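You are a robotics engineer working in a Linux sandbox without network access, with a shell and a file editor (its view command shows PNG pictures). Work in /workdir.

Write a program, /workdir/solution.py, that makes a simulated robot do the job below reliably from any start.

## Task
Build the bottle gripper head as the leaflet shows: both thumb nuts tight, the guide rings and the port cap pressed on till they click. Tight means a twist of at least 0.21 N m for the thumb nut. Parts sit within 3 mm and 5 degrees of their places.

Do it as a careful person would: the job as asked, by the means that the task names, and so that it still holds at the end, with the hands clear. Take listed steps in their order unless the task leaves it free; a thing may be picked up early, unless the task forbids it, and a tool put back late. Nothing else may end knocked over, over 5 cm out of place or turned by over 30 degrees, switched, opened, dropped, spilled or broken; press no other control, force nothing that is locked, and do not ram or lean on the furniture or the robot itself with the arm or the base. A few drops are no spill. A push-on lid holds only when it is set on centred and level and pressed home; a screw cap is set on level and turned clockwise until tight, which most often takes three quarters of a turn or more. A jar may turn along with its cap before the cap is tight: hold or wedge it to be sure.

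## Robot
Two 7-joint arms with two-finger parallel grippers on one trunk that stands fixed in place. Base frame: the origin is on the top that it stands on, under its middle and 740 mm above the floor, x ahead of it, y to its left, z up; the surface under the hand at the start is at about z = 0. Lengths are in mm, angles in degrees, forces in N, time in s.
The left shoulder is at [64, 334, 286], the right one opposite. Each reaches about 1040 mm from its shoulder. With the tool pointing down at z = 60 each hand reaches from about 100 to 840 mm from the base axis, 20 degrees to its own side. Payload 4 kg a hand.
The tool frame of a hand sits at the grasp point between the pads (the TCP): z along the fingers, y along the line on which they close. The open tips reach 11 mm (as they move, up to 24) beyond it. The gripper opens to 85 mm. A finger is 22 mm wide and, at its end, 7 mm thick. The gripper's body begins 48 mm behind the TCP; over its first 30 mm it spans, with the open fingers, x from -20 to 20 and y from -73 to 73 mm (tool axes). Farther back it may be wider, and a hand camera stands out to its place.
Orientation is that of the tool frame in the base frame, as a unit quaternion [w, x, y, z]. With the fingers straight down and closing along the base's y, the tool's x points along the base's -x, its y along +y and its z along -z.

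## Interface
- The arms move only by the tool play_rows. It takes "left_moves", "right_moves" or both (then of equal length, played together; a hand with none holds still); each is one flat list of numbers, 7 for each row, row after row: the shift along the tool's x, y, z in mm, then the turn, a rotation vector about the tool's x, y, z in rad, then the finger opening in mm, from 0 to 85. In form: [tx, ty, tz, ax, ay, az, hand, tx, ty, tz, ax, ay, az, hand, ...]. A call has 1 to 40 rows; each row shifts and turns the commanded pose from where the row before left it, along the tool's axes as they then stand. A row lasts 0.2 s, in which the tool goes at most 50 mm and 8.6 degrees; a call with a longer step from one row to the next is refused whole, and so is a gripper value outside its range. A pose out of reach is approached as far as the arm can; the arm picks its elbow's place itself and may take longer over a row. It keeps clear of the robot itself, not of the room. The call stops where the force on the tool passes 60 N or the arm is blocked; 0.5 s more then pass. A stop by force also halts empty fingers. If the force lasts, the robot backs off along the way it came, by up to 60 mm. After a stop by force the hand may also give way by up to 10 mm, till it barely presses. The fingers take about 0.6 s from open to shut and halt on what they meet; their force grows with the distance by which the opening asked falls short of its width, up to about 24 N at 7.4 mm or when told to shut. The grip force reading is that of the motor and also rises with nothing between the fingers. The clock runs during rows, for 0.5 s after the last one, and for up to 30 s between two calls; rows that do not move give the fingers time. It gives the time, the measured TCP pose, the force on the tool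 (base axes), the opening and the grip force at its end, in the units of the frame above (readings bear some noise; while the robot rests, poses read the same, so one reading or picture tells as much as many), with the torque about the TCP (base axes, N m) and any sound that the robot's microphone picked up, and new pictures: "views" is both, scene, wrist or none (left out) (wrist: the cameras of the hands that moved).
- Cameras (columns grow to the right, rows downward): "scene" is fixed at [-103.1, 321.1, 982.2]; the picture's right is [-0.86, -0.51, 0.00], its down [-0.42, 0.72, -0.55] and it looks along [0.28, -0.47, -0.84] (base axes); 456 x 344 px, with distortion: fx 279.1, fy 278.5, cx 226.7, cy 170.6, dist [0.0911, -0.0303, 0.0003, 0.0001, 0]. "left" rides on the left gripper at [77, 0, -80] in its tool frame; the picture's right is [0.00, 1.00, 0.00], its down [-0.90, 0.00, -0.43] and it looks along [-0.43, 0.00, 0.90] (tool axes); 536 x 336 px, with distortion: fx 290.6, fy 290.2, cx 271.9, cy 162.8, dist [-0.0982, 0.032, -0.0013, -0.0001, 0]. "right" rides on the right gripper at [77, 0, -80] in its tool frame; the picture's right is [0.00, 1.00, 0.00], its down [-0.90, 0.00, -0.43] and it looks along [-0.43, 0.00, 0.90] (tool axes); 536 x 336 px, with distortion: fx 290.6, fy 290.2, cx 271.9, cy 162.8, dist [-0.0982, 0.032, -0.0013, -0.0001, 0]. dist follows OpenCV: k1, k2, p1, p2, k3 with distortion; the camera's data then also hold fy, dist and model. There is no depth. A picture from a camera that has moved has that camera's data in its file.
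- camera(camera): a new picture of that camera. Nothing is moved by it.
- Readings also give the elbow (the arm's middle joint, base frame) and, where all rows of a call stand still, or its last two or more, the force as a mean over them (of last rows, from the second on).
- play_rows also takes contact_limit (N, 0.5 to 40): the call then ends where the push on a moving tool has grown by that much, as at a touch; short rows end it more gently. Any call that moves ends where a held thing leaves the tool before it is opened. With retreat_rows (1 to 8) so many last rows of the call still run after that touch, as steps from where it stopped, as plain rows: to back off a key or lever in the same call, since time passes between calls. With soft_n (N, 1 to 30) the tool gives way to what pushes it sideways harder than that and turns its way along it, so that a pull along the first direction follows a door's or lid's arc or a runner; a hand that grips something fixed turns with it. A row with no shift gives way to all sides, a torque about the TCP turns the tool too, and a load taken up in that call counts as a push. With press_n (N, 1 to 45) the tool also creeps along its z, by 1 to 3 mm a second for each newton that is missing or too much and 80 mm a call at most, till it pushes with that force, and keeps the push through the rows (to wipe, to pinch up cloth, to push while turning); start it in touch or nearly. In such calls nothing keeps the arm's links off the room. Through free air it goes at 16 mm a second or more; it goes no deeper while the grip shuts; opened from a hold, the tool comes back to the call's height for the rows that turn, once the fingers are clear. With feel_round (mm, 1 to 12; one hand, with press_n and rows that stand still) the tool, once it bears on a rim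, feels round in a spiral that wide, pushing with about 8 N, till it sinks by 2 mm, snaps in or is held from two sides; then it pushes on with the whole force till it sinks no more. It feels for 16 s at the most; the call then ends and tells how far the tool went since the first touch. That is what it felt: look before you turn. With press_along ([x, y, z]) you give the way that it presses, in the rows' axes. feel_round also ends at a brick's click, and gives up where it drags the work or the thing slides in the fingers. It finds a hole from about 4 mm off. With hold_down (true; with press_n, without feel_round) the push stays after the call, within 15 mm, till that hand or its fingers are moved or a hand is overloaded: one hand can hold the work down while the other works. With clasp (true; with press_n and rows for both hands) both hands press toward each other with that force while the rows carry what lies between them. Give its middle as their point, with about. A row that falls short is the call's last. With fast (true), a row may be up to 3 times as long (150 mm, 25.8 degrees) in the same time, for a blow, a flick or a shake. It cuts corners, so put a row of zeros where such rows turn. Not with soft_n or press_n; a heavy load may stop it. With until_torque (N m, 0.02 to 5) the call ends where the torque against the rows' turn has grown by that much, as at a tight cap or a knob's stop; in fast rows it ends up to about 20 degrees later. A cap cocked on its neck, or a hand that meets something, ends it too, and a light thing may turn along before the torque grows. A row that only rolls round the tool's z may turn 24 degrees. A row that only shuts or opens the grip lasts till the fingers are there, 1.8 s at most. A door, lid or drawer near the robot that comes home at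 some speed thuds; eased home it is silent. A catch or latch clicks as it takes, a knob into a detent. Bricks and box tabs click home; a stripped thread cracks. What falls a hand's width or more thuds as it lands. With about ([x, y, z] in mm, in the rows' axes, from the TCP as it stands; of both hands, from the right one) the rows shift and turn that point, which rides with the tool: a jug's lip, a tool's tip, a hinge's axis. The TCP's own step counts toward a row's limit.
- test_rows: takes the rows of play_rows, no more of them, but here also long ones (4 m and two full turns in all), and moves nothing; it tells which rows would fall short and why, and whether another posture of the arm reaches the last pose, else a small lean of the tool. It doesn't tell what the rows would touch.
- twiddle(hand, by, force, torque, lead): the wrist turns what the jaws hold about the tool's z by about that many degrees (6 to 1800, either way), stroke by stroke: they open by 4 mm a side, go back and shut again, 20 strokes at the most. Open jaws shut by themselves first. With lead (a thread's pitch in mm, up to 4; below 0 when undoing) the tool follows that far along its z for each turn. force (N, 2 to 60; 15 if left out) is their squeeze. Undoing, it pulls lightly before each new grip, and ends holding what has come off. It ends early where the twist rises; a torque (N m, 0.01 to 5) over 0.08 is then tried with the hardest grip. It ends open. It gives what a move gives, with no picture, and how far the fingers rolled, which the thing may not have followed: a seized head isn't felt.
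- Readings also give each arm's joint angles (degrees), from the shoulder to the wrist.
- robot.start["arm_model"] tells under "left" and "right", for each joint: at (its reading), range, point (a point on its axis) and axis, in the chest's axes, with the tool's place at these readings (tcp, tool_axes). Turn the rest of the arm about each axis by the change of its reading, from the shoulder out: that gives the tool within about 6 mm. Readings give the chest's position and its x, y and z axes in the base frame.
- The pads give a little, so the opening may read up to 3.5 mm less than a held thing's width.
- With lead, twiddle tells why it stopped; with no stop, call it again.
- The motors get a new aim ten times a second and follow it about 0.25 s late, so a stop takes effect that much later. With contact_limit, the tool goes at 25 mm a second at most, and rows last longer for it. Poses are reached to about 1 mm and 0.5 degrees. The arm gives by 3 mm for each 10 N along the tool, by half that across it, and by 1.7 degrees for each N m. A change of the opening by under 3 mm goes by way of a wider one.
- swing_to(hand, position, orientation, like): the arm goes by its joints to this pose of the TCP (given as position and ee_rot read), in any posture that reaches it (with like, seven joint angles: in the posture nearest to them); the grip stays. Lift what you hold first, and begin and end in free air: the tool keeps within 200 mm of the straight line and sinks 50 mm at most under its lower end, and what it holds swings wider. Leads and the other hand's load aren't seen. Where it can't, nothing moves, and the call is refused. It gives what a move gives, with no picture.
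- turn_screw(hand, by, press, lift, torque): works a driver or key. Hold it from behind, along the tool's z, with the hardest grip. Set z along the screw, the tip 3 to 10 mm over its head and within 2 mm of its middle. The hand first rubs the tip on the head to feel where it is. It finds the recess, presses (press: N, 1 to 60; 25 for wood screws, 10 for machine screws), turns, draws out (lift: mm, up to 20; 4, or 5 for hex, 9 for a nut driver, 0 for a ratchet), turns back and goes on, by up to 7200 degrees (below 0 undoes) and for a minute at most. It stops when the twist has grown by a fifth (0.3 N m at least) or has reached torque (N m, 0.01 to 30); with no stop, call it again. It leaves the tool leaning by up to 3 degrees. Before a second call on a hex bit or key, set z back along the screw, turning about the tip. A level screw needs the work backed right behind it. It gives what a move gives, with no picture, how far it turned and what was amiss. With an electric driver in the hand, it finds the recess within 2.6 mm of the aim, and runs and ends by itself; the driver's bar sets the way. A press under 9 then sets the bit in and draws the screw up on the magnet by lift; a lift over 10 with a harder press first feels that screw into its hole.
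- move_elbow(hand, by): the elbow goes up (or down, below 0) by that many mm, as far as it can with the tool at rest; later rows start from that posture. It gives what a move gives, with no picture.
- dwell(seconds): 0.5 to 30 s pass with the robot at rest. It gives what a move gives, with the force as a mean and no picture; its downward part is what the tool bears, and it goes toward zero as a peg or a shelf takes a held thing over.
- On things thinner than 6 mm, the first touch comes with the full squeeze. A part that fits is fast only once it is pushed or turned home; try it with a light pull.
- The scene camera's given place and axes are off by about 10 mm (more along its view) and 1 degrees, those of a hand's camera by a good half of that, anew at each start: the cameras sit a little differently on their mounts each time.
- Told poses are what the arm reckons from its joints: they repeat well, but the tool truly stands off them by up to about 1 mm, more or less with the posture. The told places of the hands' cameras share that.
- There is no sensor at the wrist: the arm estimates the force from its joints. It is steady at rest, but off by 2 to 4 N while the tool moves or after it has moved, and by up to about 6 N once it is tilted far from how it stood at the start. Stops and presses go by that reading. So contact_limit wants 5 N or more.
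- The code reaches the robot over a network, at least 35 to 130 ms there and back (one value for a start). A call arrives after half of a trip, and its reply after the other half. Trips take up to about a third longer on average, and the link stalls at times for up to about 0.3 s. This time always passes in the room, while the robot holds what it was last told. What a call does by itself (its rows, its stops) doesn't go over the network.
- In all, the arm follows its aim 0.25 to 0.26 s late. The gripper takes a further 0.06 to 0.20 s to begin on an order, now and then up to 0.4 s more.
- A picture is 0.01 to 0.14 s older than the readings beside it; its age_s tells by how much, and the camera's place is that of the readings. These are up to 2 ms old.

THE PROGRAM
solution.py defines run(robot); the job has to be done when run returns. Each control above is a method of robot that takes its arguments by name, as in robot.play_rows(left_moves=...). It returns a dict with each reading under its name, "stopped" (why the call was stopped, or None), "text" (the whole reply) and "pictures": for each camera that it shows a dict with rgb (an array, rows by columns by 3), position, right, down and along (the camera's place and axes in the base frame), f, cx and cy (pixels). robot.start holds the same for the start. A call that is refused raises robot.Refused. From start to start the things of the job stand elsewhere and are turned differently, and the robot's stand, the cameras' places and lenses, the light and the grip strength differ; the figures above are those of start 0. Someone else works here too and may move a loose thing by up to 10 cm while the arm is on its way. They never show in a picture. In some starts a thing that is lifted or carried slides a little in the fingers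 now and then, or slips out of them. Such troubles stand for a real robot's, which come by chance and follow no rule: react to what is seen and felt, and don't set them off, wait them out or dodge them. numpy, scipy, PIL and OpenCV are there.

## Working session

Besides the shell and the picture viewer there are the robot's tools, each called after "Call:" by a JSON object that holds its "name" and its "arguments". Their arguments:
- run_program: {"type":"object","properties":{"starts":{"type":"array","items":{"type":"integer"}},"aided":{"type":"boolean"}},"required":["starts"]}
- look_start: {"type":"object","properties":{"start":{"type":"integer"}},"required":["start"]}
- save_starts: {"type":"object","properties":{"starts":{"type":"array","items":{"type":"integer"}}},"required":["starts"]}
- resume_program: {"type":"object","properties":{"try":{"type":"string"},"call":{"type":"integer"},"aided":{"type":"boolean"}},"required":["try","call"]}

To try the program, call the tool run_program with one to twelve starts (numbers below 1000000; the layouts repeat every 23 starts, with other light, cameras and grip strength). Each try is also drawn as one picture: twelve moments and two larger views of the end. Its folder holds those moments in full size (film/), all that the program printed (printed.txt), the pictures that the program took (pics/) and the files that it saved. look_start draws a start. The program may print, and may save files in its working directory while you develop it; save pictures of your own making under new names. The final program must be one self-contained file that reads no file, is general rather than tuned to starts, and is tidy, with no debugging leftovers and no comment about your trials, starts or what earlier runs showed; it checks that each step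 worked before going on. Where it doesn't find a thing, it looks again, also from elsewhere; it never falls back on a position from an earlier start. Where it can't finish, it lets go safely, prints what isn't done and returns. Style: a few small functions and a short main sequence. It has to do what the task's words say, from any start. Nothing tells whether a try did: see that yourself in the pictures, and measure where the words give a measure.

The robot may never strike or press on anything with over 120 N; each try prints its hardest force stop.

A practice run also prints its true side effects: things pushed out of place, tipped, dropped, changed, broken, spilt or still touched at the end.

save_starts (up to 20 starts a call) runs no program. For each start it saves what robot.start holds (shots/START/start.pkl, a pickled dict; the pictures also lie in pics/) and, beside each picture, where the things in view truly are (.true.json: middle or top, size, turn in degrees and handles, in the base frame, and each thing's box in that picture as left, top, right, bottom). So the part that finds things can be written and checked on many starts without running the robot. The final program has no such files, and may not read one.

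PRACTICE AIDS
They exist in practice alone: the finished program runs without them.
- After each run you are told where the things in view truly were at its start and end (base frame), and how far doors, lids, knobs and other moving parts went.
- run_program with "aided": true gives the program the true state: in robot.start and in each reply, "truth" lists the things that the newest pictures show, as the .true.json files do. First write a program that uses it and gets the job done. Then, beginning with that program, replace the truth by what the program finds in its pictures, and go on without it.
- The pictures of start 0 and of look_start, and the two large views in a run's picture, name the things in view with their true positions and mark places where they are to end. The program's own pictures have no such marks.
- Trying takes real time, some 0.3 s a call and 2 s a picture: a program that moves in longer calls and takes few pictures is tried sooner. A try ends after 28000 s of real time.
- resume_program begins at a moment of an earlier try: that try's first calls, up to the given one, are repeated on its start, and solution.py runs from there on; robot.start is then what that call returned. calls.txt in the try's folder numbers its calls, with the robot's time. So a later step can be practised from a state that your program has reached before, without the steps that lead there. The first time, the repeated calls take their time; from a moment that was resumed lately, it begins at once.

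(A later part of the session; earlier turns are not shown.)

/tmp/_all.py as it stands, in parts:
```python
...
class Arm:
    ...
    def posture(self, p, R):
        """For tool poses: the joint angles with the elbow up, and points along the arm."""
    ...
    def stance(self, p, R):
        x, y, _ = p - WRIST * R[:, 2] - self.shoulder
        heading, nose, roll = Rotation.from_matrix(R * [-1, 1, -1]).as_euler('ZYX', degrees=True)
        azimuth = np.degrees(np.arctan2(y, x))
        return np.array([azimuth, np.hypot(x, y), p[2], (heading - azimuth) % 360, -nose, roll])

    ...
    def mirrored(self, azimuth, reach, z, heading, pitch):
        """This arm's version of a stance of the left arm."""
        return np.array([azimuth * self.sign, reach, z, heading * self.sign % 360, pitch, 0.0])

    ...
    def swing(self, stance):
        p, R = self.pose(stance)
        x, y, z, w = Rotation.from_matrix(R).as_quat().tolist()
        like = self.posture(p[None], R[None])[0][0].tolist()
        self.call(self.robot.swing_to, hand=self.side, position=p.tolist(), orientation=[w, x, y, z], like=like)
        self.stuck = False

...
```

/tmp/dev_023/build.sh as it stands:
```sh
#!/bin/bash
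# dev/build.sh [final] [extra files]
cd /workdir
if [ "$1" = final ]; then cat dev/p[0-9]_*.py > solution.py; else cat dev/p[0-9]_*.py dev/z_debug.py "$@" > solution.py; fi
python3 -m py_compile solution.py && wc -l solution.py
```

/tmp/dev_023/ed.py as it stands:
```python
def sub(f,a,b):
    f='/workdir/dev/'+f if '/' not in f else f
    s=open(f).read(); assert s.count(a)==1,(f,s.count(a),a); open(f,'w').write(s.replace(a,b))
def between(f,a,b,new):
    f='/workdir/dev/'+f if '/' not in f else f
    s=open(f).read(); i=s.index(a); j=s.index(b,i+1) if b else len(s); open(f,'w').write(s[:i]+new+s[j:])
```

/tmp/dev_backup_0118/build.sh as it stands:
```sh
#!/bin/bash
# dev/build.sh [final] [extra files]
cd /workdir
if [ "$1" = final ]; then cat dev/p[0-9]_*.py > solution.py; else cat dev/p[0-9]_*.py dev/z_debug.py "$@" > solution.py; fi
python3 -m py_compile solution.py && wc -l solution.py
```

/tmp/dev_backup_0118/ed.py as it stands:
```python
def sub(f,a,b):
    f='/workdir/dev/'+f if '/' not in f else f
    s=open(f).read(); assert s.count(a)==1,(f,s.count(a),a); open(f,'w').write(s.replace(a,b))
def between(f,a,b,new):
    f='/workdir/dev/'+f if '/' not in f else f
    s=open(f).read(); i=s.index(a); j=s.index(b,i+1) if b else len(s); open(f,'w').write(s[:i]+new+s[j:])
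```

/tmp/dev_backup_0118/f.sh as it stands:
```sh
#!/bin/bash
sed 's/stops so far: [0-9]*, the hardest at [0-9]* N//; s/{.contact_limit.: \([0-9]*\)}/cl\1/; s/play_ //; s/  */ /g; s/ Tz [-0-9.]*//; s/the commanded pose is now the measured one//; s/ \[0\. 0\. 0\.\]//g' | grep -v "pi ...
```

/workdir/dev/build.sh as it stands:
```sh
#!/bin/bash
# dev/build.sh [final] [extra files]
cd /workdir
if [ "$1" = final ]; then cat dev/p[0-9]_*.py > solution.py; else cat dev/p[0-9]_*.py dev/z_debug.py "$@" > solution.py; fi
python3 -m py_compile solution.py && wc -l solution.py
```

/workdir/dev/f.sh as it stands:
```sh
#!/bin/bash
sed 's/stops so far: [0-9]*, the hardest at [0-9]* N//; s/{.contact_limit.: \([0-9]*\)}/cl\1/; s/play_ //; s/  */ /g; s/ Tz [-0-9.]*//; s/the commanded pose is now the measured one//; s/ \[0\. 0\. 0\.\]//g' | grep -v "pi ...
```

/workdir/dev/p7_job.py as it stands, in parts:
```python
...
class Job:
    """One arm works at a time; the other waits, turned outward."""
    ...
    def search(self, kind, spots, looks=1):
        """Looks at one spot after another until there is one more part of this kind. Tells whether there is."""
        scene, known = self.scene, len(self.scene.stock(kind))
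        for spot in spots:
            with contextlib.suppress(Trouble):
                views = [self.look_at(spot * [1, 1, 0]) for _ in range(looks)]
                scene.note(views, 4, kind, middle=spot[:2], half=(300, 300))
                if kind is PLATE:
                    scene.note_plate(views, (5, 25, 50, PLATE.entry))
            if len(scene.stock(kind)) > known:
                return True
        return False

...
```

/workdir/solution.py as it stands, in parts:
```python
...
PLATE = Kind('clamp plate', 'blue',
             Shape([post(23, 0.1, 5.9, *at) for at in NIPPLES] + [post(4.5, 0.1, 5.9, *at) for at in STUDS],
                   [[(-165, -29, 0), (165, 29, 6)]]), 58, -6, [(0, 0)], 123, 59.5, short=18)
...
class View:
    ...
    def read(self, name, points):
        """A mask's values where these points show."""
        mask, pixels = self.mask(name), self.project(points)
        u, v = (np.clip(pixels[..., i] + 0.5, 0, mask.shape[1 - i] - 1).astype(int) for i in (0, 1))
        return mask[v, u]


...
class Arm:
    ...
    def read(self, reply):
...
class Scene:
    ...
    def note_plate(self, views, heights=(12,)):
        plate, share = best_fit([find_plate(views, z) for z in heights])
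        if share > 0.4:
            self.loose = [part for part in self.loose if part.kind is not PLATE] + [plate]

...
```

```bash
cd /workdir; python3 - <<'E'
exec(open('dev/ed.py').read())
sub('p7_job.py','scene.note_plate(views, (5, 25, 50, PLATE.entry))','scene.note_plate(views, (5, 25, 50))')
E
dev/build.sh final; python3 -m pyflakes solution.py 2>&1 | head; python3 - <<'E'
import re,ast,collections
s=open('/workdir/solution.py').read()
t=ast.parse(s)
names=collections.Counter(re.findall(r'[A-Za-z_][A-Za-z_0-9]*',s))
print([n for n,c in names.items() if c==1 and any(isinstance(x,(ast.FunctionDef,ast.ClassDef)) and x.name==n or isinstance(x,ast.Name) and x.id==n and isinstance(x.ctx,ast.Store) or isinstance(x,ast.Attribute) and x.attr==n and isinstance(x.ctx,ast.Store) for x in ast.walk(t))])
print(max(map(len,s.split('\n'))), sum(len(l)>120 for l in s.split('\n')))
print([l.strip() for l in s.split('\n') if '#' in l])
E
```

```text
1375 solution.py
python3.13: No module named pyflakes
['run']
140 30
['# ---------------------------------------------------------------- shapes', '# ---------------------------------------------------------------- seeing', 'COLOURS = {  # on logarithms of red/green, blue/green and green, each relative to the table', '# ---------------------------------------------------------------- finding things', 'if part.kind is GUIDE:  # it is white only where it faces up', '# ---------------------------------------------------------------- the arms', 'lost.p += unit(back) * min(np.linalg.norm(back), 200)  # the call ends a little after the slip', '# ---------------------------------------------------------------- what is where, and what is safe', 'GRAZE = 5.0  # a part that lies against something may seem to reach this far into it', '# ----------------------------------------------------------------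 choosing grips', 'BRUSH = 1.7  # the finger tips go this much lower for the thin plate, so that they brush the table', 'BRIDGE = 42.0  # the opening with a finger in each of two holes of the plate', 'PITCHES = {1: (STEEP, ASLANT), 0: (ASLANT, (70, -70)), -1: (ASLANT, (0,))}  # by way up: the plain ones, the others', '# ---------------------------------------------------------------- the job', 'arm.held = arm.held.flipped()  # it may have landed upside down, which looks much the same']
```

Call:
{"name": "run_program", "arguments": {"starts": [114,115,116,117,118,119,120,121,122,123,124,125]}}

```text
start 114: the program ran to its end; ended at 1074 s after 541 calls; force stops 0; side effects: none; picture: runs/042_start114/film.png
truly, at the start (base frame, mm): buffer ring middle [314.0, 387.0, 4.0], turned -7.0 degrees; gripper bell middle [58.0, -110.0, 35.0], turned 6.0 degrees; rubber liner middle [120.0, -527.0, 26.0], turned 151.0 degrees; buffer ring middle [284.0, 75.0, 4.0], turned -103.0 degrees; gripper bell middle [107.0, 221.0, 35.0], turned -80.0 degrees; rubber liner middle [95.0, -457.0, 26.0], turned 147.0 degrees; gripper bell middle [64.0, 96.0, 35.0], turned -75.0 degrees; rubber liner middle [-13.0, -169.0, 26.0], turned -115.0 degrees; clamp plate middle [292.0, 53.0, 17.0], turned -92.0 degrees; guide ring middle [-65.0, -356.0, 10.0], turned -114.0 degrees; guide ring middle [342.0, -412.0, 10.0], turned -164.0 degrees; guide ring middle [266.0, -519.0, 10.0], turned 81.0 degrees; thumb nut middle [303.0, -306.0, 14.0], turned -87.0 degrees; thumb nut middle [224.0, -306.0, 14.0], turned -133.0 degrees; leaflet middle [485.0, -48.0, 133.0], turned -84.0 degrees; dust mask middle [480.0, 420.0, 32.0], turned -96.0 degrees
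truly, at the end (base frame, mm): gripper bell middle [165.0, -100.0, 88.0], turned 6.0 degrees; gripper bell middle [165.0, -182.0, 88.0], turned -10.0 degrees; rubber liner middle [164.0, -183.0, 97.0], turned -103.0 degrees; gripper bell middle [165.0, -18.0, 88.0], turned -74.0 degrees; rubber liner middle [165.0, -100.0, 97.0], turned -122.0 degrees; clamp plate middle [165.0, -101.0, 62.0], turned -90.0 degrees; guide ring middle [165.0, -182.0, 125.0], turned 93.0 degrees; guide ring middle [165.0, -100.0, 125.0], turned -134.0 degrees; guide ring middle [165.0, -18.0, 125.0], turned 151.0 degrees; thumb nut middle [165.0, 47.0, 79.0], turned -165.0 degrees; thumb nut middle [165.0, -247.0, 79.0], turned -89.0 degrees; port cap middle [103.0, -100.0, 47.0], turned -154.0 degrees

start 115: the program ran to its end; ended at 1145 s after 547 calls; force stops 0; side effects: none; picture: runs/042_start115/film.png
truly, at the start (base frame, mm): buffer ring middle [173.0, -122.0, 4.0], turned -61.0 degrees; gripper bell middle [343.0, 217.0, 35.0], turned 120.0 degrees; rubber liner middle [321.0, -248.0, 26.0], turned -112.0 degrees; buffer ring middle [313.0, 92.0, 4.0], turned 6.0 degrees; gripper bell middle [65.0, 225.0, 35.0], turned 95.0 degrees; rubber liner middle [291.0, -495.0, 26.0], turned -10.0 degrees; buffer ring middle [231.0, 23.0, 4.0], turned -177.0 degrees; gripper bell middle [138.0, -18.0, 35.0], turned 40.0 degrees; rubber liner middle [219.0, -454.0, 26.0], turned 164.0 degrees; clamp plate middle [396.0, -27.0, 15.0], turned -90.0 degrees; guide ring middle [267.0, -574.0, 10.0], turned 57.0 degrees; guide ring middle [334.0, -398.0, 10.0], turned 3.0 degrees; guide ring middle [28.0, -511.0, 10.0], turned 109.0 degrees; thumb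 nut middle [298.0, -648.0, 14.0], turned 166.0 degrees; port cap middle [310.0, -168.0, 12.0], turned 45.0 degrees; safety goggles middle [580.0, -750.0, 37.0], turned -75.0 degrees
truly, at the end (base frame, mm): buffer ring middle [265.0, -282.0, 49.0], turned -30.0 degrees; gripper bell middle [265.0, -117.0, 88.0], turned 121.0 degrees; gripper bell middle [265.0, -282.0, 88.0], turned 136.0 degrees; rubber liner middle [265.0, -200.0, 97.0], turned 39.0 degrees; buffer ring middle [264.0, -118.0, 49.0], turned 162.0 degrees; gripper bell middle [265.0, -199.0, 88.0], turned -11.0 degrees; rubber liner middle [265.0, -282.0, 97.0], turned -179.0 degrees; clamp plate middle [265.0, -200.0, 62.0], turned -90.0 degrees; guide ring middle [265.0, -199.0, 125.0], turned 86.0 degrees; guide ring middle [265.0, -117.0, 125.0], turned 53.0 degrees; guide ring middle [265.0, -282.0, 125.0], turned -171.0 degrees; thumb nut middle [265.0, -347.0, 79.0], turned 159.0 degrees; thumb nut middle [265.0, -53.0, 79.0], turned -114.0 degrees; port cap middle [203.0, -200.0, 47.0], turned -144.0 degrees
Trouble: the fingers did not get a buffer ring.
Trouble: a gripper bell slipped out of the fingers.

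start 116: the program ran to its end; ended at 1037 s after 495 calls; force stops 0; side effects: none; picture: runs/042_start116/film.png
truly, at the start (base frame, mm): buffer ring middle [11.0, 143.0, 4.0], turned -76.0 degrees; gripper bell middle [175.0, 398.0, 35.0], turned -120.0 degrees; rubber liner middle [351.0, -102.0, 26.0], turned 60.0 degrees; buffer ring middle [168.0, 255.0, 4.0], turned 65.0 degrees; gripper bell middle [265.0, 418.0, 35.0], turned 95.0 degrees; rubber liner middle [456.0, -261.0, 26.0], turned 157.0 degrees; buffer ring middle [310.0, 569.0, 4.0], turned 140.0 degrees; gripper bell middle [132.0, 507.0, 35.0], turned -93.0 degrees; rubber liner middle [213.0, -193.0, 26.0], turned -65.0 degrees; clamp plate middle [344.0, 159.0, 17.0], turned -89.0 degrees; guide ring middle [323.0, -181.0, 10.0], turned 71.0 degrees; guide ring middle [343.0, -439.0, 10.0], turned 4.0 degrees; port cap middle [410.0, -155.0, 12.0], turned 101.0 degrees; leaflet middle [526.0, 128.0, 133.0], turned -98.0 degrees; dust mask middle [530.0, 570.0, 32.0], turned -96.0 degrees
truly, at the end (base frame, mm): gripper bell middle [215.0, -33.0, 88.0], turned 114.0 degrees; rubber liner middle [215.0, 132.0, 97.0], turned 67.0 degrees; gripper bell middle [214.0, 50.0, 88.0], turned 35.0 degrees; rubber liner middle [215.0, -33.0, 97.0], turned 157.0 degrees; gripper bell middle [215.0, 133.0, 88.0], turned 157.0 degrees; rubber liner middle [215.0, 50.0, 97.0], turned -63.0 degrees; clamp plate middle [215.0, 50.0, 62.0], turned -90.0 degrees; guide ring middle [215.0, 133.0, 125.0], turned 53.0 degrees; guide ring middle [214.0, 50.0, 125.0], turned 72.0 degrees; guide ring middle [215.0, -33.0, 125.0], turned 33.0 degrees; thumb nut middle [215.0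, 197.0, 79.0], turned -72.0 degrees
Trouble: the fingers did not get a gripper bell.
Trouble: a guide ring slipped out of the fingers.

start 117: the program ran to its end; ended at 1251 s after 536 calls; force stops 0; side effects: none; picture: runs/042_start117/film.png
truly, at the start (base frame, mm): buffer ring middle [216.0, 30.0, 4.0], turned 50.0 degrees; gripper bell middle [42.0, -97.0, 35.0], turned -102.0 degrees; buffer ring middle [122.0, 144.0, 4.0], turned -20.0 degrees; gripper bell middle [130.0, 53.0, 35.0], turned -70.0 degrees; rubber liner middle [197.0, -382.0, 26.0], turned -91.0 degrees; buffer ring middle [150.0, -104.0, 4.0], turned -27.0 degrees; gripper bell middle [389.0, 44.0, 35.0], turned 84.0 degrees; rubber liner middle [351.0, -672.0, 26.0], turned -35.0 degrees; clamp plate middle [350.0, -179.0, 11.0], turned -100.0 degrees; guide ring middle [136.0, -224.0, 10.0], turned 142.0 degrees; guide ring middle [15.0, -659.0, 10.0], turned -3.0 degrees; guide ring middle [119.0, -692.0, 10.0], turned 170.0 degrees; thumb nut middle [381.0, -381.0, 14.0], turned -10.0 degrees; port cap middle [428.0, -512.0, 12.0], turned -141.0 degrees; leaflet middle [538.0, -212.0, 133.0], turned -88.0 degrees
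truly, at the end (base frame, mm): gripper bell middle [265.0, -300.0, 88.0], turned -81.0 degrees; rubber liner middle [266.0, -299.0, 97.0], turned 62.0 degrees; gripper bell middle [265.0, -382.0, 88.0], turned -121.0 degrees; rubber liner middle [266.0, -382.0, 97.0], turned -161.0 degrees; gripper bell middle [265.0, -217.0, 88.0], turned 84.0 degrees; rubber liner middle [265.0, -217.0, 97.0], turned -25.0 degrees; clamp plate middle [265.0, -299.0, 62.0], turned -90.0 degrees; guide ring middle [265.0, -382.0, 125.0], turned 143.0 degrees; guide ring middle [265.0, -217.0, 125.0], turned 97.0 degrees; guide ring middle [265.0, -300.0, 125.0], turned -101.0 degrees; thumb nut middle [265.0, -153.0, 79.0], turned 75.0 degrees; thumb nut middle [265.0, -447.0, 79.0], turned -136.0 degrees; port cap middle [203.0, -300.0, 47.0], turned -60.0 degrees
Trouble: the fingers did not get a gripper bell.
Trouble: a thumb nut is no longer where it was seen.

start 118: the program ran to its end; ended at 1052 s after 508 calls; force stops 0; side effects: none; picture: runs/042_start118/film.png
truly, at the start (base frame, mm): gripper bell middle [172.0, -55.0, 35.0], turned -14.0 degrees; rubber liner middle [18.0, -476.0, 26.0], turned -127.0 degrees; buffer ring middle [179.0, 398.0, 4.0], turned 176.0 degrees; gripper bell middle [209.0, 157.0, 35.0], turned -178.0 degrees; rubber liner middle [378.0, -212.0, 26.0], turned -90.0 degrees; buffer ring middle [323.0, -39.0, 4.0], turned 70.0 degrees; gripper bell middle [64.0, 115.0, 35.0], turned 53.0 degrees; rubber liner middle [373.0, -494.0, 26.0], turned 148.0 degrees; clamp plate middle [404.0, 22.0, 17.0], turned -91.0 degrees; guide ring middle [117.0, -239.0, 10.0], turned -169.0 degrees; guide ring middle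 [218.0, -579.0, 10.0], turned -96.0 degrees; guide ring middle [258.0, -305.0, 10.0], turned -104.0 degrees; thumb nut middle [192.0, -419.0, 14.0], turned 143.0 degrees; thumb nut middle [304.0, -470.0, 14.0], turned -156.0 degrees; port cap middle [416.0, -347.0, 12.0], turned 169.0 degrees; leaflet middle [555.0, -15.0, 133.0], turned -88.0 degrees
truly, at the end (base frame, mm): gripper bell middle [266.0, -183.0, 88.0], turned -24.0 degrees; rubber liner middle [266.0, -182.0, 97.0], turned -28.0 degrees; gripper bell middle [265.0, -100.0, 88.0], turned -180.0 degrees; rubber liner middle [265.0, -100.0, 97.0], turned -92.0 degrees; gripper bell middle [265.0, -17.0, 88.0], turned 56.0 degrees; rubber liner middle [265.0, -18.0, 97.0], turned -131.0 degrees; clamp plate middle [265.0, -100.0, 62.0], turned -90.0 degrees; guide ring middle [266.0, -183.0, 125.0], turned 141.0 degrees; guide ring middle [265.0, -100.0, 125.0], turned -66.0 degrees; guide ring middle [265.0, -17.0, 125.0], turned -104.0 degrees; thumb nut middle [265.0, -247.0, 79.0], turned 118.0 degrees; thumb nut middle [265.0, 47.0, 79.0], turned -91.0 degrees; port cap middle [203.0, -100.0, 47.0], turned -152.0 degrees
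Trouble: a clamp plate did not go on.
Trouble: a move was refused (it found no way there; nothing moved).
Trouble: a move was refused (it found no way there; nothing moved).
Trouble: a move was refused (it found no way there; nothing moved).

start 119: the program ran to its end; ended at 1068 s after 512 calls; force stops 0; side effects: none; picture: runs/042_start119/film.png
truly, at the start (base frame, mm): buffer ring middle [329.0, 718.0, 4.0], turned -7.0 degrees; gripper bell middle [68.0, 530.0, 35.0], turned 123.0 degrees; rubber liner middle [311.0, -107.0, 26.0], turned 52.0 degrees; buffer ring middle [16.0, 621.0, 4.0], turned -129.0 degrees; gripper bell middle [390.0, 517.0, 35.0], turned -100.0 degrees; rubber liner middle [434.0, -14.0, 26.0], turned 48.0 degrees; buffer ring middle [210.0, 480.0, 4.0], turned 64.0 degrees; gripper bell middle [463.0, 621.0, 35.0], turned -25.0 degrees; clamp plate middle [352.0, 285.0, 15.0], turned -102.0 degrees; guide ring middle [429.0, -205.0, 10.0], turned 178.0 degrees; guide ring middle [150.0, 83.0, 10.0], turned 134.0 degrees; guide ring middle [185.0, -307.0, 10.0], turned 118.0 degrees; thumb nut middle [372.0, 84.0, 14.0], turned 117.0 degrees; thumb nut middle [135.0, 209.0, 14.0], turned 166.0 degrees; port cap middle [236.0, -99.0, 12.0], turned 87.0 degrees; leaflet middle [592.0, 226.0, 133.0], turned -93.0 degrees
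truly, at the end (base frame, mm): gripper bell middle [265.0, 117.0, 88.0], turned 3.0 degrees; rubber liner middle [265.0, 284.0, 97.0], turned 50.0 degrees; gripper bell middle [265.0, 200.0, 88.0], turned -110.0 degrees; rubber liner middle [264.0, 199.0, 97.0], turned 77.0 degrees; gripper bell middle [265.0, 283.0, 88.0], turned -24.0 degrees; rubber liner middle [265.0, 118.0, 97.0], turned 26.0 degrees; clamp plate middle [265.0, 200.0, 62.0], turned 90.0 degrees; guide ring middle [265.0, 200.0, 125.0], turned 178.0 degrees; guide ring middle [265.0, 117.0, 125.0], turned 134.0 degrees; guide ring middle [265.0, 283.0, 125.0], turned 119.0 degrees; thumb nut middle [265.0, 347.0, 79.0], turned 133.0 degrees; thumb nut middle [265.0, 53.0, 79.0], turned -146.0 degrees; port cap middle [203.0, 200.0, 47.0], turned 87.0 degrees
Trouble: the fingers did not get a rubber liner.

start 120: the program ran to its end; ended at 1011 s after 485 calls; force stops 0; side effects: none; picture: runs/042_start120/film.png
truly, at the start (base frame, mm): buffer ring middle [214.0, 464.0, 4.0], turned -81.0 degrees; gripper bell middle [-5.0, 426.0, 35.0], turned -56.0 degrees; rubber liner middle [323.0, -119.0, 26.0], turned 161.0 degrees; buffer ring middle [302.0, 603.0, 4.0], turned -7.0 degrees; gripper bell middle [380.0, 592.0, 35.0], turned -172.0 degrees; rubber liner middle [56.0, -193.0, 26.0], turned 42.0 degrees; buffer ring middle [188.0, 597.0, 4.0], turned 41.0 degrees; gripper bell middle [290.0, 769.0, 35.0], turned -156.0 degrees; rubber liner middle [216.0, -86.0, 26.0], turned -28.0 degrees; clamp plate middle [340.0, 380.0, 17.0], turned -90.0 degrees; guide ring middle [353.0, 99.0, 10.0], turned 8.0 degrees; guide ring middle [263.0, -238.0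, 10.0], turned -170.0 degrees; guide ring middle [41.0, 183.0, 10.0], turned -49.0 degrees; thumb nut middle [297.0, 1.0, 14.0], turned 160.0 degrees; port cap middle [251.0, -151.0, 12.0], turned -16.0 degrees; leaflet middle [536.0, 328.0, 133.0], turned -90.0 degrees
truly, at the end (base frame, mm): gripper bell middle [215.0, 168.0, 88.0], turned 154.0 degrees; rubber liner middle [215.0, 333.0, 97.0], turned -159.0 degrees; buffer ring middle [215.0, 332.0, 49.0], turned -6.0 degrees; gripper bell middle [215.0, 250.0, 88.0], turned 148.0 degrees; buffer ring middle [215.0, 250.0, 49.0], turned -79.0 degrees; gripper bell middle [215.0, 332.0, 88.0], turned 165.0 degrees; rubber liner middle [215.0, 251.0, 97.0], turned 14.0 degrees; clamp plate middle [215.0, 250.0, 62.0], turned -90.0 degrees; guide ring middle [215.0, 250.0, 125.0], turned 9.0 degrees; guide ring middle [215.0, 168.0, 125.0], turned -159.0 degrees; guide ring middle [215.0, 332.0, 125.0], turned -159.0 degrees; thumb nut middle [215.0, 397.0, 79.0], turned -177.0 degrees; port cap middle [153.0, 250.0, 47.0], turned -136.0 degrees

start 121: the program ran to its end; ended at 996 s after 470 calls; force stops 0; side effects: none; picture: runs/042_start121/film.png
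truly, at the start (base frame, mm): buffer ring middle [90.0, 171.0, 4.0], turned 27.0 degrees; gripper bell middle [270.0, -9.0, 35.0], turned 73.0 degrees; rubber liner middle [160.0, -427.0, 26.0], turned 118.0 degrees; buffer ring middle [374.0, 185.0, 4.0], turned 0.0 degrees; gripper bell middle [331.0, 100.0, 35.0], turned 112.0 degrees; rubber liner middle [274.0, -798.0, 26.0], turned 80.0 degrees; buffer ring middle [178.0, 21.0, 4.0], turned -85.0 degrees; gripper bell middle [221.0, 93.0, 35.0], turned -88.0 degrees; rubber liner middle [430.0, -623.0, 26.0], turned 41.0 degrees; clamp plate middle [418.0, -160.0, 16.0], turned -94.0 degrees; guide ring middle [193.0, -535.0, 10.0], turned -174.0 degrees; guide ring middle [40.0, -652.0, 10.0], turned 57.0 degrees; guide ring middle [235.0, -682.0, 10.0], turned 177.0 degrees; thumb nut middle [230.0, -600.0, 14.0], turned 133.0 degrees; thumb nut middle [400.0, -493.0, 14.0], turned -19.0 degrees; port cap middle [320.0, -335.0, 12.0], turned 124.0 degrees
truly, at the end (base frame, mm): gripper bell middle [265.0, -218.0, 88.0], turned 83.0 degrees; rubber liner middle [265.0, -383.0, 97.0], turned 126.0 degrees; gripper bell middle [265.0, -300.0, 88.0], turned 112.0 degrees; rubber liner middle [264.0, -300.0, 97.0], turned -180.0 degrees; gripper bell middle [265.0, -383.0, 88.0], turned -129.0 degrees; rubber liner middle [264.0, -218.0, 97.0], turned 53.0 degrees; clamp plate middle [265.0, -300.0, 62.0], turned -90.0 degrees; guide ring middle [193.0, -535.0, 10.0], turned -174.0 degrees; guide ring middle [331.0, -487.0, 10.0], turned 99.0 degrees; guide ring middle [265.0, -300.0, 125.0], turned -152.0 degrees; thumb nut middle [265.0, -447.0, 79.0], turned 131.0 degrees; thumb nut middle [265.0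, -153.0, 79.0], turned 88.0 degrees; port cap middle [320.0, -335.0, 12.0], turned 124.0 degrees; miniature bottle middle [220.0, 837.0, 69.0], turned -90.0 degrees; miniature bottle middle [220.0, 913.0, 69.0], turned -90.0 degrees
Trouble: a move was refused (it found no way there; nothing moved).
Trouble: a move was refused (it found no way there; nothing moved).
Trouble: a move was refused (it found no way there; nothing moved).
Trouble: a move was refused (it found no way there; nothing moved).
Trouble: a move was refused (it found no way there; nothing moved).
Trouble: a move was refused (it found no way there; nothing moved).
Trouble: a move was refused (it found no way there; nothing moved).
Trouble: a move was refused (it found no way there; nothing moved).
Trouble: a move was refused (it found no way there; nothing moved).
Trouble: a move was refused (it found no way there; nothing moved).
Stopped: the step was tried in vain. Not done: guide ring, guide ring, port cap

start 122: the program ran to its end; ended at 995 s after 463 calls; force stops 0; side effects: none; picture: runs/042_start122/film.png
truly, at the start (base frame, mm): buffer ring middle [569.0, 132.0, 4.0], turned 122.0 degrees; gripper bell middle [294.0, 138.0, 35.0], turned -6.0 degrees; rubber liner middle [412.0, 150.0, 26.0], turned -58.0 degrees; buffer ring middle [722.0, 15.0, 4.0], turned 44.0 degrees; gripper bell middle [608.0, 274.0, 35.0], turned -87.0 degrees; rubber liner middle [222.0, 191.0, 26.0], turned 96.0 degrees; buffer ring middle [883.0, 22.0, 4.0], turned -140.0 degrees; gripper bell middle [757.0, 99.0, 35.0], turned 96.0 degrees; rubber liner middle [-95.0, -55.0, 26.0], turned 59.0 degrees; clamp plate middle [443.0, -102.0, 15.0], turned 179.0 degrees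; guide ring middle [190.0, 83.0, 10.0], turned 13.0 degrees; guide ring middle [306.0, 268.0, 10.0], turned 18.0 degrees; guide ring middle [123.0, 255.0, 10.0], turned -180.0 degrees; thumb nut middle [406.0, -10.0, 14.0], turned -1.0 degrees; thumb nut middle [178.0, -135.0, 14.0], turned 123.0 degrees; port cap middle [97.0, -129.0, 12.0], turned 4.0 degrees
truly, at the end (base frame, mm): gripper bell middle [400.0, 34.0, 88.0], turned -6.0 degrees; rubber liner middle [400.0, 34.0, 97.0], turned -57.0 degrees; gripper bell middle [483.0, 35.0, 88.0], turned -117.0 degrees; rubber liner middle [482.0, 35.0, 97.0], turned 98.0 degrees; gripper bell middle [317.0, 34.0, 88.0], turned 95.0 degrees; rubber liner middle [318.0, 34.0, 97.0], turned 179.0 degrees; clamp plate middle [401.0, 34.0, 62.0], turned -180.0 degrees; guide ring middle [483.0, 35.0, 125.0], turned 14.0 degrees; guide ring middle [400.0, 34.0, 125.0], turned 18.0 degrees; guide ring middle [317.0, 34.0, 125.0], turned -170.0 degrees; thumb nut middle [253.0, 35.0, 79.0], turned -52.0 degrees; thumb nut middle [547.0, 35.0, 79.0], turned 100.0 degrees; port cap middle [400.0, 97.0, 47.0], turned -55.0 degrees

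start 123: the program ran to its end; ended at 1247 s after 524 calls; force stops 0; side effects: none; picture: runs/042_start123/film.png
truly, at the start (base frame, mm): buffer ring middle [211.0, 90.0, 4.0], turned 45.0 degrees; gripper bell middle [272.0, -273.0, 35.0], turned -72.0 degrees; rubber liner middle [594.0, 135.0, 26.0], turned -46.0 degrees; buffer ring middle [115.0, -62.0, 4.0], turned 66.0 degrees; gripper bell middle [-124.0, -169.0, 35.0], turned -144.0 degrees; rubber liner middle [872.0, 53.0, 26.0], turned -174.0 degrees; buffer ring middle [82.0, 42.0, 4.0], turned 13.0 degrees; rubber liner middle [662.0, 13.0, 26.0], turned -61.0 degrees; clamp plate middle [255.0, 85.0, 17.0], turned -9.0 degrees; guide ring middle [441.0, -284.0, 10.0], turned -144.0 degrees; guide ring middle [731.0, 110.0, 10.0], turned -82.0 degrees; guide ring middle [824.0, -24.0, 10.0], turned 115.0 degrees; thumb nut middle [678.0, -134.0, 14.0], turned 166.0 degrees; thumb nut middle [381.0, -188.0, 14.0], turned 99.0 degrees; port cap middle [718.0, -42.0, 12.0], turned 165.0 degrees; leaflet middle [344.0, 290.0, 133.0], turned 0.0 degrees
truly, at the end (base frame, mm): gripper bell middle [318.0, -35.0, 88.0], turned -72.0 degrees; rubber liner middle [318.0, -35.0, 97.0], turned -37.0 degrees; gripper bell middle [400.0, -35.0, 88.0], turned -179.0 degrees; rubber liner middle [482.0, -36.0, 97.0], turned 166.0 degrees; gripper bell middle [482.0, -36.0, 88.0], turned -177.0 degrees; rubber liner middle [399.0, -35.0, 97.0], turned -59.0 degrees; clamp plate middle [400.0, -36.0, 62.0], turned 0.0 degrees; guide ring middle [318.0, -35.0, 125.0], turned -144.0 degrees; guide ring middle [400.0, -35.0, 125.0], turned -83.0 degrees; guide ring middle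 [482.0, -36.0, 125.0], turned 125.0 degrees; thumb nut middle [253.0, -35.0, 79.0], turned 142.0 degrees; thumb nut middle [547.0, -35.0, 79.0], turned 77.0 degrees; port cap middle [400.0, -97.0, 47.0], turned -142.0 degrees

start 124: the program ran to its end; ended at 1114 s after 531 calls; force stops 0; side effects: none; picture: runs/042_start124/film.png
truly, at the start (base frame, mm): buffer ring middle [155.0, 134.0, 4.0], turned 0.0 degrees; gripper bell middle [355.0, 654.0, 35.0], turned -23.0 degrees; rubber liner middle [379.0, -50.0, 26.0], turned 30.0 degrees; buffer ring middle [196.0, 552.0, 4.0], turned -50.0 degrees; gripper bell middle [113.0, 686.0, 35.0], turned -3.0 degrees; rubber liner middle [304.0, -157.0, 26.0], turned -5.0 degrees; buffer ring middle [272.0, 475.0, 4.0], turned -115.0 degrees; gripper bell middle [167.0, 455.0, 35.0], turned 67.0 degrees; rubber liner middle [425.0, -256.0, 26.0], turned 43.0 degrees; clamp plate middle [374.0, 347.0, 17.0], turned -90.0 degrees; guide ring middle [200.0, 245.0, 10.0], turned 114.0 degrees; thumb nut middle [441.0, 58.0, 14.0], turned 151.0 degrees; thumb nut middle [269.0, -59.0, 14.0], turned -152.0 degrees; port cap middle [312.0, 192.0, 12.0], turned 160.0 degrees; leaflet middle [585.0, 189.0, 133.0], turned -92.0 degrees; dust mask middle [580.0, 720.0, 32.0], turned -96.0 degrees
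truly, at the end (base frame, mm): gripper bell middle [265.0, 283.0, 88.0], turned -24.0 degrees; rubber liner middle [264.0, 283.0, 97.0], turned 29.0 degrees; gripper bell middle [265.0, 200.0, 88.0], turned -143.0 degrees; rubber liner middle [265.0, 200.0, 97.0], turned 91.0 degrees; clamp plate middle [265.0, 200.0, 62.0], turned -90.0 degrees; guide ring middle [265.0, 117.0, 125.0], turned 114.0 degrees; guide ring middle [265.0, 283.0, 125.0], turned 75.0 degrees; guide ring middle [265.0, 200.0, 125.0], turned 36.0 degrees; thumb nut middle [265.0, 347.0, 79.0], turned -174.0 degrees
Trouble: the fingers did not get a buffer ring.
Trouble: the fingers did not get a gripper bell.

start 125: the program ran to its end; ended at 1075 s after 496 calls; force stops 0; side effects: none; picture: runs/042_start125/film.png
truly, at the start (base frame, mm): buffer ring middle [166.0, 329.0, 4.0], turned 172.0 degrees; gripper bell middle [138.0, 206.0, 35.0], turned 178.0 degrees; rubber liner middle [169.0, -393.0, 26.0], turned 94.0 degrees; buffer ring middle [129.0, 18.0, 4.0], turned -172.0 degrees; gripper bell middle [289.0, 143.0, 35.0], turned 94.0 degrees; rubber liner middle [190.0, -480.0, 26.0], turned -57.0 degrees; buffer ring middle [444.0, 267.0, 4.0], turned -3.0 degrees; gripper bell middle [321.0, 360.0, 35.0], turned -21.0 degrees; rubber liner middle [329.0, -296.0, 26.0], turned 87.0 degrees; clamp plate middle [390.0, 24.0, 17.0], turned -90.0 degrees; guide ring middle [318.0, -414.0, 10.0], turned 174.0 degrees; guide ring middle [232.0, -606.0, 10.0], turned 148.0 degrees; thumb nut middle [235.0, -303.0, 14.0], turned -65.0 degrees; port cap middle [317.0, -47.0, 12.0], turned 114.0 degrees; leaflet middle [563.0, -190.0, 133.0], turned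 -83.0 degrees; dust mask middle [580.0, 420.0, 32.0], turned -96.0 degrees
truly, at the end (base frame, mm): gripper bell middle [265.0, -183.0, 88.0], turned -152.0 degrees; rubber liner middle [265.0, -183.0, 97.0], turned 73.0 degrees; gripper bell middle [265.0, -100.0, 88.0], turned 94.0 degrees; rubber liner middle [265.0, -18.0, 97.0], turned 8.0 degrees; buffer ring middle [265.0, -18.0, 49.0], turned 17.0 degrees; gripper bell middle [265.0, -18.0, 88.0], turned -22.0 degrees; rubber liner middle [264.0, -100.0, 97.0], turned 87.0 degrees; clamp plate middle [265.0, -100.0, 62.0], turned -90.0 degrees; guide ring middle [265.0, -183.0, 125.0], turned 91.0 degrees; guide ring middle [265.0, -18.0, 125.0], turned -136.0 degrees; guide ring middle [265.0, -100.0, 125.0], turned -102.0 degrees; thumb nut middle [265.0, 47.0, 79.0], turned -91.0 degrees; thumb nut middle [265.0, -247.0, 79.0], turned 52.0 degrees; port cap middle [203.0, -100.0, 47.0], turned -36.0 degrees
Trouble: the fingers did not get a thumb nut.
Trouble: the left arm has no free way.
```

```bash
cd /workdir; cp solution.py dev/old/final042.py; ls runs/042_start121 runs/042_start121/pics | head -30; tail -60 runs/042_start121/calls.txt | tr '\n' ';'; echo; grep -n -v "play_rows\|camera" runs/042_start118/calls.txt | tr '\n' ';'; grep -h -B3 -A6 UNWIND runs/03[89]_start*/log.txt | dev/f.sh 170 | head -80
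```

```text
runs/042_start121:
calls.txt
film
film.png
pics
printed.txt
solution.py

runs/042_start121/pics:
000_left.json
000_left.png
000_right.json
000_right.png
000_scene.json
000_scene.png
008_left.json
008_left.png
010_left.json
010_left.png
013_left.json
013_left.png
015_left.json
015_left.png
017_left.json
017_left.png
020_left.json
020_left.png
023_left.json
023_left.png
025_left.json
400 893.3 s camera;401 894.5 s play_rows;402 895.3 s play_rows;403 896.1 s play_rows;404 899.4 s play_rows;405 900.8 s play_rows;406 902.0 s play_rows;407 902.2 s camera;408 906.2 s play_rows;409 907.9 s play_rows;410 908.0 s camera;411 910.1 s play_rows;412 912.1 s play_rows;413 913.7 s play_rows;414 914.9 s play_rows;415 918.6 s play_rows;416 918.7 s camera;417 919.9 s play_rows;418 920.7 s play_rows;419 921.5 s play_rows;420 923.2 s play_rows;421 924.8 s play_rows;422 926.0 s play_rows;423 926.2 s camera;424 928.5 s play_rows;425 932.0 s play_rows;426 932.2 s camera;427 934.3 s play_rows;428 936.3 s play_rows;429 937.8 s play_rows;430 939.1 s play_rows;431 942.6 s play_rows;432 943.5 s move_elbow;433 944.7 s play_rows;434 945.7 s move_elbow;435 946.8 s play_rows;436 947.8 s move_elbow;437 949.0 s play_rows;438 949.9 s move_elbow;439 951.0 s play_rows;440 952.0 s move_elbow;441 953.2 s play_rows;442 954.1 s move_elbow;443 955.2 s play_rows;444 956.2 s move_elbow;445 957.3 s play_rows;446 958.3 s move_elbow;447 959.4 s play_rows;448 960.4 s move_elbow;449 961.8 s play_rows;450 962.7 s move_elbow;451 963.9 s play_rows;452 964.8 s move_elbow;453 981.5 s play_rows;454 982.9 s play_rows;455 984.1 s play_rows;456 986.5 s play_rows;457 987.5 s move_elbow;458 993.2 s swing_to;459 996.4 s play_rows;
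3:3 7.5 s swing_to;4:4 15.2 s swing_to;169:169 309.5 s move_elbow;171:171 311.5 s move_elbow;173:173 313.6 s move_elbow;175:175 315.6 s move_elbow;176:176 321.5 s swing_to; 310.8 #158 r 3 [210.7 -70.1 298.6] [-99.9 -9.9 -0. ] w 85.2 F [ 1.8 1. -0.7] j -40 18 -112 f0 
 310.8 presence 0.68
 310.8 UNWIND (right)
 314.9 #160 r 15 [ 329.2 -485.4 419.6] [149.7 0.1 -0.2] w 85.2 F [ 0.1 1.1 -0.6] j -101 22 -101 f0 
 316.4 #161 r move_ 0 {'by': 200} [ 329.1 -485. 419.5] [150. 0.1 -0.1] w 85.2 F [0. 0.9 0.1] j -105 9 -86 f0 right hand out of reach, approached as far as the arm can: ro
 321.0 #162 r swing 0 [ 329.3 -485.4 420. ] [150.2 0.1 0.1] w 85.2 F [ 1.8 -1.4 -0.1] j -54 0 -24 f0 
 324.8 #163 r 16 [266.1 37.8 277.1] [-120.3 20. 0.3] w 85.2 F [ 0.1 1.7 -1.6] j 36 40 -50 f0 
 324.8 presence 0.50
--
 176.6 #81 r 3 [ 255.1 -133.7 286.5] [-120. -10.3 0.1] w 85.2 F [-0.7 0.2 0.7] j -51 26 -119 f0 
 176.6 presence 0.28
 176.6 UNWIND (right)
 179.7 #83 r 12 [ 329.4 -485.2 422.2] [150.1 -0. 0.1] w 85.2 F [-0.7 1.2 -1.2] j -96 28 -106 f0 
 181.7 #84 r move_ 0 {'by': 200} [ 330.2 -484. 422. ] [150.2 0. 0.4] w 85.2 F [-0.6 0.3 -1.7] j -104 7 -82 f0 right hand out of reach, approached as far as the arm can: r
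 186.1 #85 r swing 0 [ 329. -485.1 420.1] [150.1 0.3 0.3] w 85.2 F [-1.1 -0.1 -2.7] j -57 1 -28 f0 
 189.2 #86 r 9 [ 287.8 -154.1 284.1] [120. 4.8 -0.5] w 85.2 F [-0.8 0.1 0.6] j -25 -0 -56 f0 
 189.2 presence 0.39
--
1141.6 plan -> (<rubber liner [ 241.8 -171.3 0. ]>, left, <rubber liner [ 0. 0. 60.5] [180. 0. 180.]>, None) cpu 1.0
1141.6 PICK (<rubber liner [ 241.8 -171.3 0. ]>, left, <rubber liner [ 0. 0. 60.5] [180. 0. 180.]>)
1150.0 #497 r 16 [ 59.6 -690.7 399.6] [90.3 0.2 -0. ] w 85.2 F [-1.9 0.7 -0.9] j -39 9 62 f0 
1150.0 UNWIND (left)
1152.5 #498 l 9 [328.5 484.1 419.1] [-150.1 -0.2 -0.3] w 37.5 F [ 2.4 0.9 -1.5] j 54 -10 72 f0 
1153.3 #499 l move_ 0 {'by': 200} [328.2 484.5 419.1] [-149.9 -0.3 -0.2] w 37.5 F [ 2.1 -0.1 -1.9] j 53 -10 72 f0 left hand out of reach, approached as far as the arm can
1157.7 #500 l swing 0 [328.6 485. 420.1] [-150.1 0. 0.1] w 37.5 F [ 1.4 0.4 -1.9] j -11 -1 19 f0 
1163.1 #501 l 24 [ 242.1 -170.7 128.5] [110.1 0.1 -0.1] w 37.5 F [ 1.1 0. -0.8] j 59 42 -19 f0 
1164.5 #502 l 3 [ 242.3 -170.4 128.3] [110.1 0.1 -0.1] w 46.8 F [ 2.1 -0.2 -1.5] j 59 42 -19 f0 
--
1087.7 #464 r 3 [ 14.4 -657.1 29.1] [109.9 6.7 -0.1] w 54.4 F [ 0.3 1. -0.1] j 42 -54 119 f43 
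1088.9 #465 r 3 [ 14.2 -657.6 99.1] [109.9 6.9 0.1] w 54.4 F [-0.8 -0.7 -0.6] j 37 -47 109 f43 
1088.9 INSERT (right, [-82.5 0. 115. ])
1088.9 UNWIND (right)
1093.1 #466 r 14 [ 328.6 -485.9 419. ] [150. 0.3 -0.2] w 54.4 F [ 0. -0.3 -1. ] j 65 -17 74 f43 
1094.8 #467 r move_ 0 {'by': 200} [ 328.1 -486.7 419.1] [150. 0.3 -0.2] w 54.4 F [ 0.7 -0.1 -1.2] j 42 -5 68 f43 right hand out of reach, approached as far as the arm can
1099.5 #468 r swing 0 [ 328.8 -484.9 420.7] [150. 0.1 -0.1] w 54.4 F [-0.5 0.4 -2. ] j -12 -1 18 f44 
1102.1 #469 r 10 [ 263.9 -218.7 205.6] [-140.2 6.7 0.3] w 54.4 F [ 0.3 -0.9 0.5] j 18 3 -13 f43 
1102.1 fit in check_grip <guide ring [ 264.7 -218.2 176.5] [109.9 0.3 -0.1]> moved [ 0.3 -0.8 0.7] [-0.2 -0.4 0. ] share 0.71
--
 199.7 presence 0.19
 199.7 shows -> False cpu 0.3
 199.7 SEARCH (gripper bell, ([259.3 82.5 0. ], [259.3 82.5 0. ]))
 199.7 UNWIND (right)
 202.0 #103 r 7 [ 328.5 -485.2 420.4] [150. -0.1 0.1] w 85.0 F [ 0.5 -1.3 -1.3] j -103 19 -98 f0 
 203.3 #104 r move_ 0 {'by': 200} [ 328.4 -485.5 420.5] [150. -0.2 -0.1] w 85.0 F [ 0. 1.7 -2.1] j -107 10 -89 f0 right hand out of reach, approached as far as the arm ca
 208.1 #105 r swing 0 [ 328.7 -484.7 419.7] [150. 0.1 0.1] w 85.0 F [0.3 0.6 0. ] j -59 0 -29 f0 
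 213.4 #106 r 20 [252.9 124.2 231.8] [-80. 4.9 0.4] w 85.0 F [ 0.5 -0.1 -1.6] j 39 43 -57 f0 
 216.7 #108 r 13 [359.8 81.7 211.7] [-179.9 20.1 -0. ] w 85.0 F [ 0. -0.5 -1.2] j 28 47 -37 f0 
--
 984.6 #448 r 3 [ 40.3 -649.9 29.6] [110. 6.8 -0.1] w 54.4 F [ 0.6 -0.8 1.4] j 48 -51 123 f30 
 985.8 #449 r 3 [ 39.7 -650.2 98.6] [109.9 6.8 -0.1] w 54.4 F [-0.7 -1.5 -1.4] j 41 -44 113 f30 
 985.8 INSERT (right, [-82.5 0. 115. ])
 985.8 UNWIND (right)
 989.0 #450 r 13 [ 329.6 -483.7 419.6] [150. 0.2 0.5] w 54.4 F [ 0.9 -1.2 -0.9] j 62 -14 75 f30 
 990.2 #451 r move_ 0 {'by': 200} [ 329.6 -484.1 418.9] [150.1 0.1 0.1] w 54.4 F [ 1.5 -0.6 -0.7] j 56 -10 74 f29 right hand out of reach, approached as far as the arm ca
 994.8 #452 r swing 0 [ 328.5 -485. 419.8] [150.1 0.1 0.1] w 54.4 F [-0.9 0.8 -0.2] j 2 -2 32 f30 
 997.2 #453 r 9 [ 264.9 -216.3 208.2] [-139.9 6.5 -0. ] w 54.4 F [ 0.2 -0.8 -1. ] j 30 2 -0 f30 
 997.2 fit in check_grip <guide ring [ 265.9 -215.4 178.6] [110.1 -0. -0.4]> moved [ 0.3 -1.2 0.1] [-0.2 -0.3 0. ] share 0.71
```

```bash
cd /workdir; cat > /tmp/x_sw.py <<'E'

def _run(robot):
    job = Job(robot)
    for a in job.arms: print(a.side, a.hand.p, a.joints, a.width, 'stance', a.stance(a.hand.p, a.hand.R), 'planned', a.posture(a.hand.p[None], a.hand.R[None])[0][0])
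    arm = min(job.arms, key=lambda a: abs(a.stance(a.hand.p, a.hand.R)[1] - 310) + abs(a.hand.p[2] - 420))
    arm.opening = arm.width - 12 * (arm.width < 80)
    for st in [(30, 310, 420, 180, 0), (30, 310, 420, 180, 0), (30, 310, 370, 180, 0), (30, 310, 320, 180, 0), (30, 400, 370, 180, 0), (60, 360, 370, 180, 0), (0, 360, 370, 180, 0), (30, 250, 370, 180, 0)]:
        try: arm.swing(arm.mirrored(*st)); print(st, 'ok', arm.joints); break
        except Trouble as e: print(st, e)
E
dev/build.sh /tmp/x_sw.py; sed -n 160,178p runs/042_start118/calls.txt | tr '\n' ';'
```

```text
1465 solution.py
160 290.2 s camera;161 292.1 s play_rows;162 295.2 s play_rows;163 295.3 s camera;164 297.5 s play_rows;165 299.6 s play_rows;166 300.9 s play_rows;167 302.1 s play_rows;168 308.4 s play_rows;169 309.5 s move_elbow;170 310.6 s play_rows;171 311.5 s move_elbow;172 312.7 s play_rows;173 313.6 s move_elbow;174 314.8 s play_rows;175 315.6 s move_elbow;176 321.5 s swing_to;177 324.8 s play_rows;178 327.9 s play_rows;
```

Call:
{"name": "resume_program", "arguments": {"try": "042_start118", "call": 169, "aided": true}}

```text
start 118: the program ran to its end; ended at 316 s after 8 calls; force stops 0; side effects: head plate is still touched; picture: runs/043_start118/film.png
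truly, at the start (base frame, mm): gripper bell middle [172.0, -55.0, 35.0], turned -14.0 degrees; rubber liner middle [18.0, -476.0, 26.0], turned -127.0 degrees; buffer ring middle [179.0, 398.0, 4.0], turned 176.0 degrees; gripper bell middle [209.0, 157.0, 35.0], turned -178.0 degrees; rubber liner middle [378.0, -212.0, 26.0], turned -90.0 degrees; buffer ring middle [323.0, -39.0, 4.0], turned 70.0 degrees; gripper bell middle [64.0, 115.0, 35.0], turned 53.0 degrees; rubber liner middle [373.0, -494.0, 26.0], turned 148.0 degrees; clamp plate middle [404.0, 22.0, 17.0], turned -91.0 degrees; guide ring middle [117.0, -239.0, 10.0], turned -169.0 degrees; guide ring middle [218.0, -579.0, 10.0], turned -96.0 degrees; guide ring middle [258.0, -305.0, 10.0], turned -104.0 degrees; thumb nut middle [192.0, -419.0, 14.0], turned 143.0 degrees; thumb nut middle [304.0, -470.0, 14.0], turned -156.0 degrees; port cap middle [416.0, -347.0, 12.0], turned 169.0 degrees; leaflet middle [555.0, -15.0, 133.0], turned -88.0 degrees
truly, at the end (base frame, mm): gripper bell middle [265.0, -183.0, 88.0], turned -24.0 degrees; rubber liner middle [18.0, -476.0, 26.0], turned -127.0 degrees; gripper bell middle [265.0, -100.0, 88.0], turned -179.0 degrees; rubber liner middle [378.0, -212.0, 26.0], turned -90.0 degrees; buffer ring middle [265.0, -18.0, 49.0], turned 133.0 degrees; gripper bell middle [265.0, -18.0, 88.0], turned 56.0 degrees; rubber liner middle [373.0, -494.0, 26.0], turned 148.0 degrees; clamp plate middle [277.0, -455.0, 353.0], turned 150.0 degrees; guide ring middle [117.0, -239.0, 10.0], turned -169.0 degrees; guide ring middle [218.0, -579.0, 10.0], turned -96.0 degrees; guide ring middle [258.0, -305.0, 10.0], turned -104.0 degrees; thumb nut middle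 [192.0, -419.0, 14.0], turned 143.0 degrees; thumb nut middle [304.0, -470.0, 14.0], turned -156.0 degrees; port cap middle [416.0, -347.0, 12.0], turned 169.0 degrees
left [ 19.  675.7 449.5] [-55.6, 2.0, 47.5, 79.2, -5.4, 96.2, 52.1] 85.3 stance [100.1 329.3 449.5 130.1  -5.   -0.2] planned [-100.1    2.7    0.    77.8   -3.7   96.1   49.4]
right [ 328.8 -486.   417.7] [-135.6, -7.5, -92.2, 85.0, -7.4, 94.9, 12.5] 58.0 stance [-30.1 312.  417.7 179.8   0.2   0.1] planned [-30.1  -0.2  -0.   86.4   0.1  94.   -0.2]
(30, 310, 420, 180, 0) a move was refused (it found no way there; nothing moved)
(30, 310, 420, 180, 0) a move was refused (it found no way there; nothing moved)
(30, 310, 370, 180, 0) a move was refused (it found no way there; nothing moved)
(30, 310, 320, 180, 0) a move was refused (it found no way there; nothing moved)
(30, 400, 370, 180, 0) a move was refused (it found no way there; nothing moved)
(60, 360, 370, 180, 0) a move was refused (it found no way there; nothing moved)
(0, 360, 370, 180, 0) a move was refused (it found no way there; nothing moved)
(30, 250, 370, 180, 0) ok [-30.9, -8.5, -0.7, 102.6, 0.0, 86.1, 0.1]
sim 316 s, real 14 s, cpu 1 s, calls 1
```

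```bash
cd /workdir; grep -A2 UNWIND runs/03[89]_start*/log.txt | grep move_ | cut -c1-190; cat > /tmp/x_sw.py <<'E'

def _run(robot):
    job = Job(robot)
    arm = min(job.arms, key=lambda a: abs(a.stance(a.hand.p, a.hand.R)[1] - 310) + abs(a.hand.p[2] - 420))
    arm.opening = arm.width - 12 * (arm.width < 80); print(arm.joints)
    for st in [(30, 370, 420, 180, 0), (30, 330, 420, 180, 0), (30, 300, 420, 180, 0), (30, 250, 420, 180, 0), (30, 370, 420, 180, 0), (30, 250, 420, 180, 0)]:
        try: arm.swing(arm.mirrored(*st)); print(st, 'ok', arm.joints)
        except Trouble as e: print(st, e)
E
dev/build.sh /tmp/x_sw.py
```

```text
runs/038_start103/log.txt- 316.4    #161 r move_ 0 {'by': 200} [ 329.1 -485.   419.5] [150.    0.1  -0.1] w 85.2 F [0.  0.9 0.1] Tz -0.16 j -105 9 -86 f0  right hand out of reach, approached
runs/038_start83/log.txt- 181.7    #84 r move_ 0 {'by': 200} [ 330.2 -484.   422. ] [150.2   0.    0.4] w 85.2 F [-0.6  0.3 -1.7] Tz -0.03 j -104 7 -82 f0  right hand out of reach, approache
runs/038_start89/log.txt-1153.3    #499 l move_ 0 {'by': 200} [328.2 484.5 419.1] [-149.9   -0.3   -0.2] w 37.5 F [ 2.1 -0.1 -1.9] Tz -0.04 j 53 -10 72 f0  left hand out of reach, approached
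runs/038_start94/log.txt-1094.8    #467 r move_ 0 {'by': 200} [ 328.1 -486.7  419.1] [150.    0.3  -0.2] w 54.4 F [ 0.7 -0.1 -1.2] Tz -0.07 j 42 -5 68 f43  right hand out of reach, approache
runs/039_start106/log.txt- 203.3    #104 r move_ 0 {'by': 200} [ 328.4 -485.5  420.5] [150.   -0.2  -0.1] w 85.0 F [ 0.   1.7 -2.1] Tz 0.02 j -107 10 -89 f0  right hand out of reach, approac
runs/039_start98/log.txt- 990.2    #451 r move_ 0 {'by': 200} [ 329.6 -484.1  418.9] [150.1   0.1   0.1] w 54.4 F [ 1.5 -0.6 -0.7] Tz -0.02 j 56 -10 74 f29  right hand out of reach, approach
1464 solution.py
```

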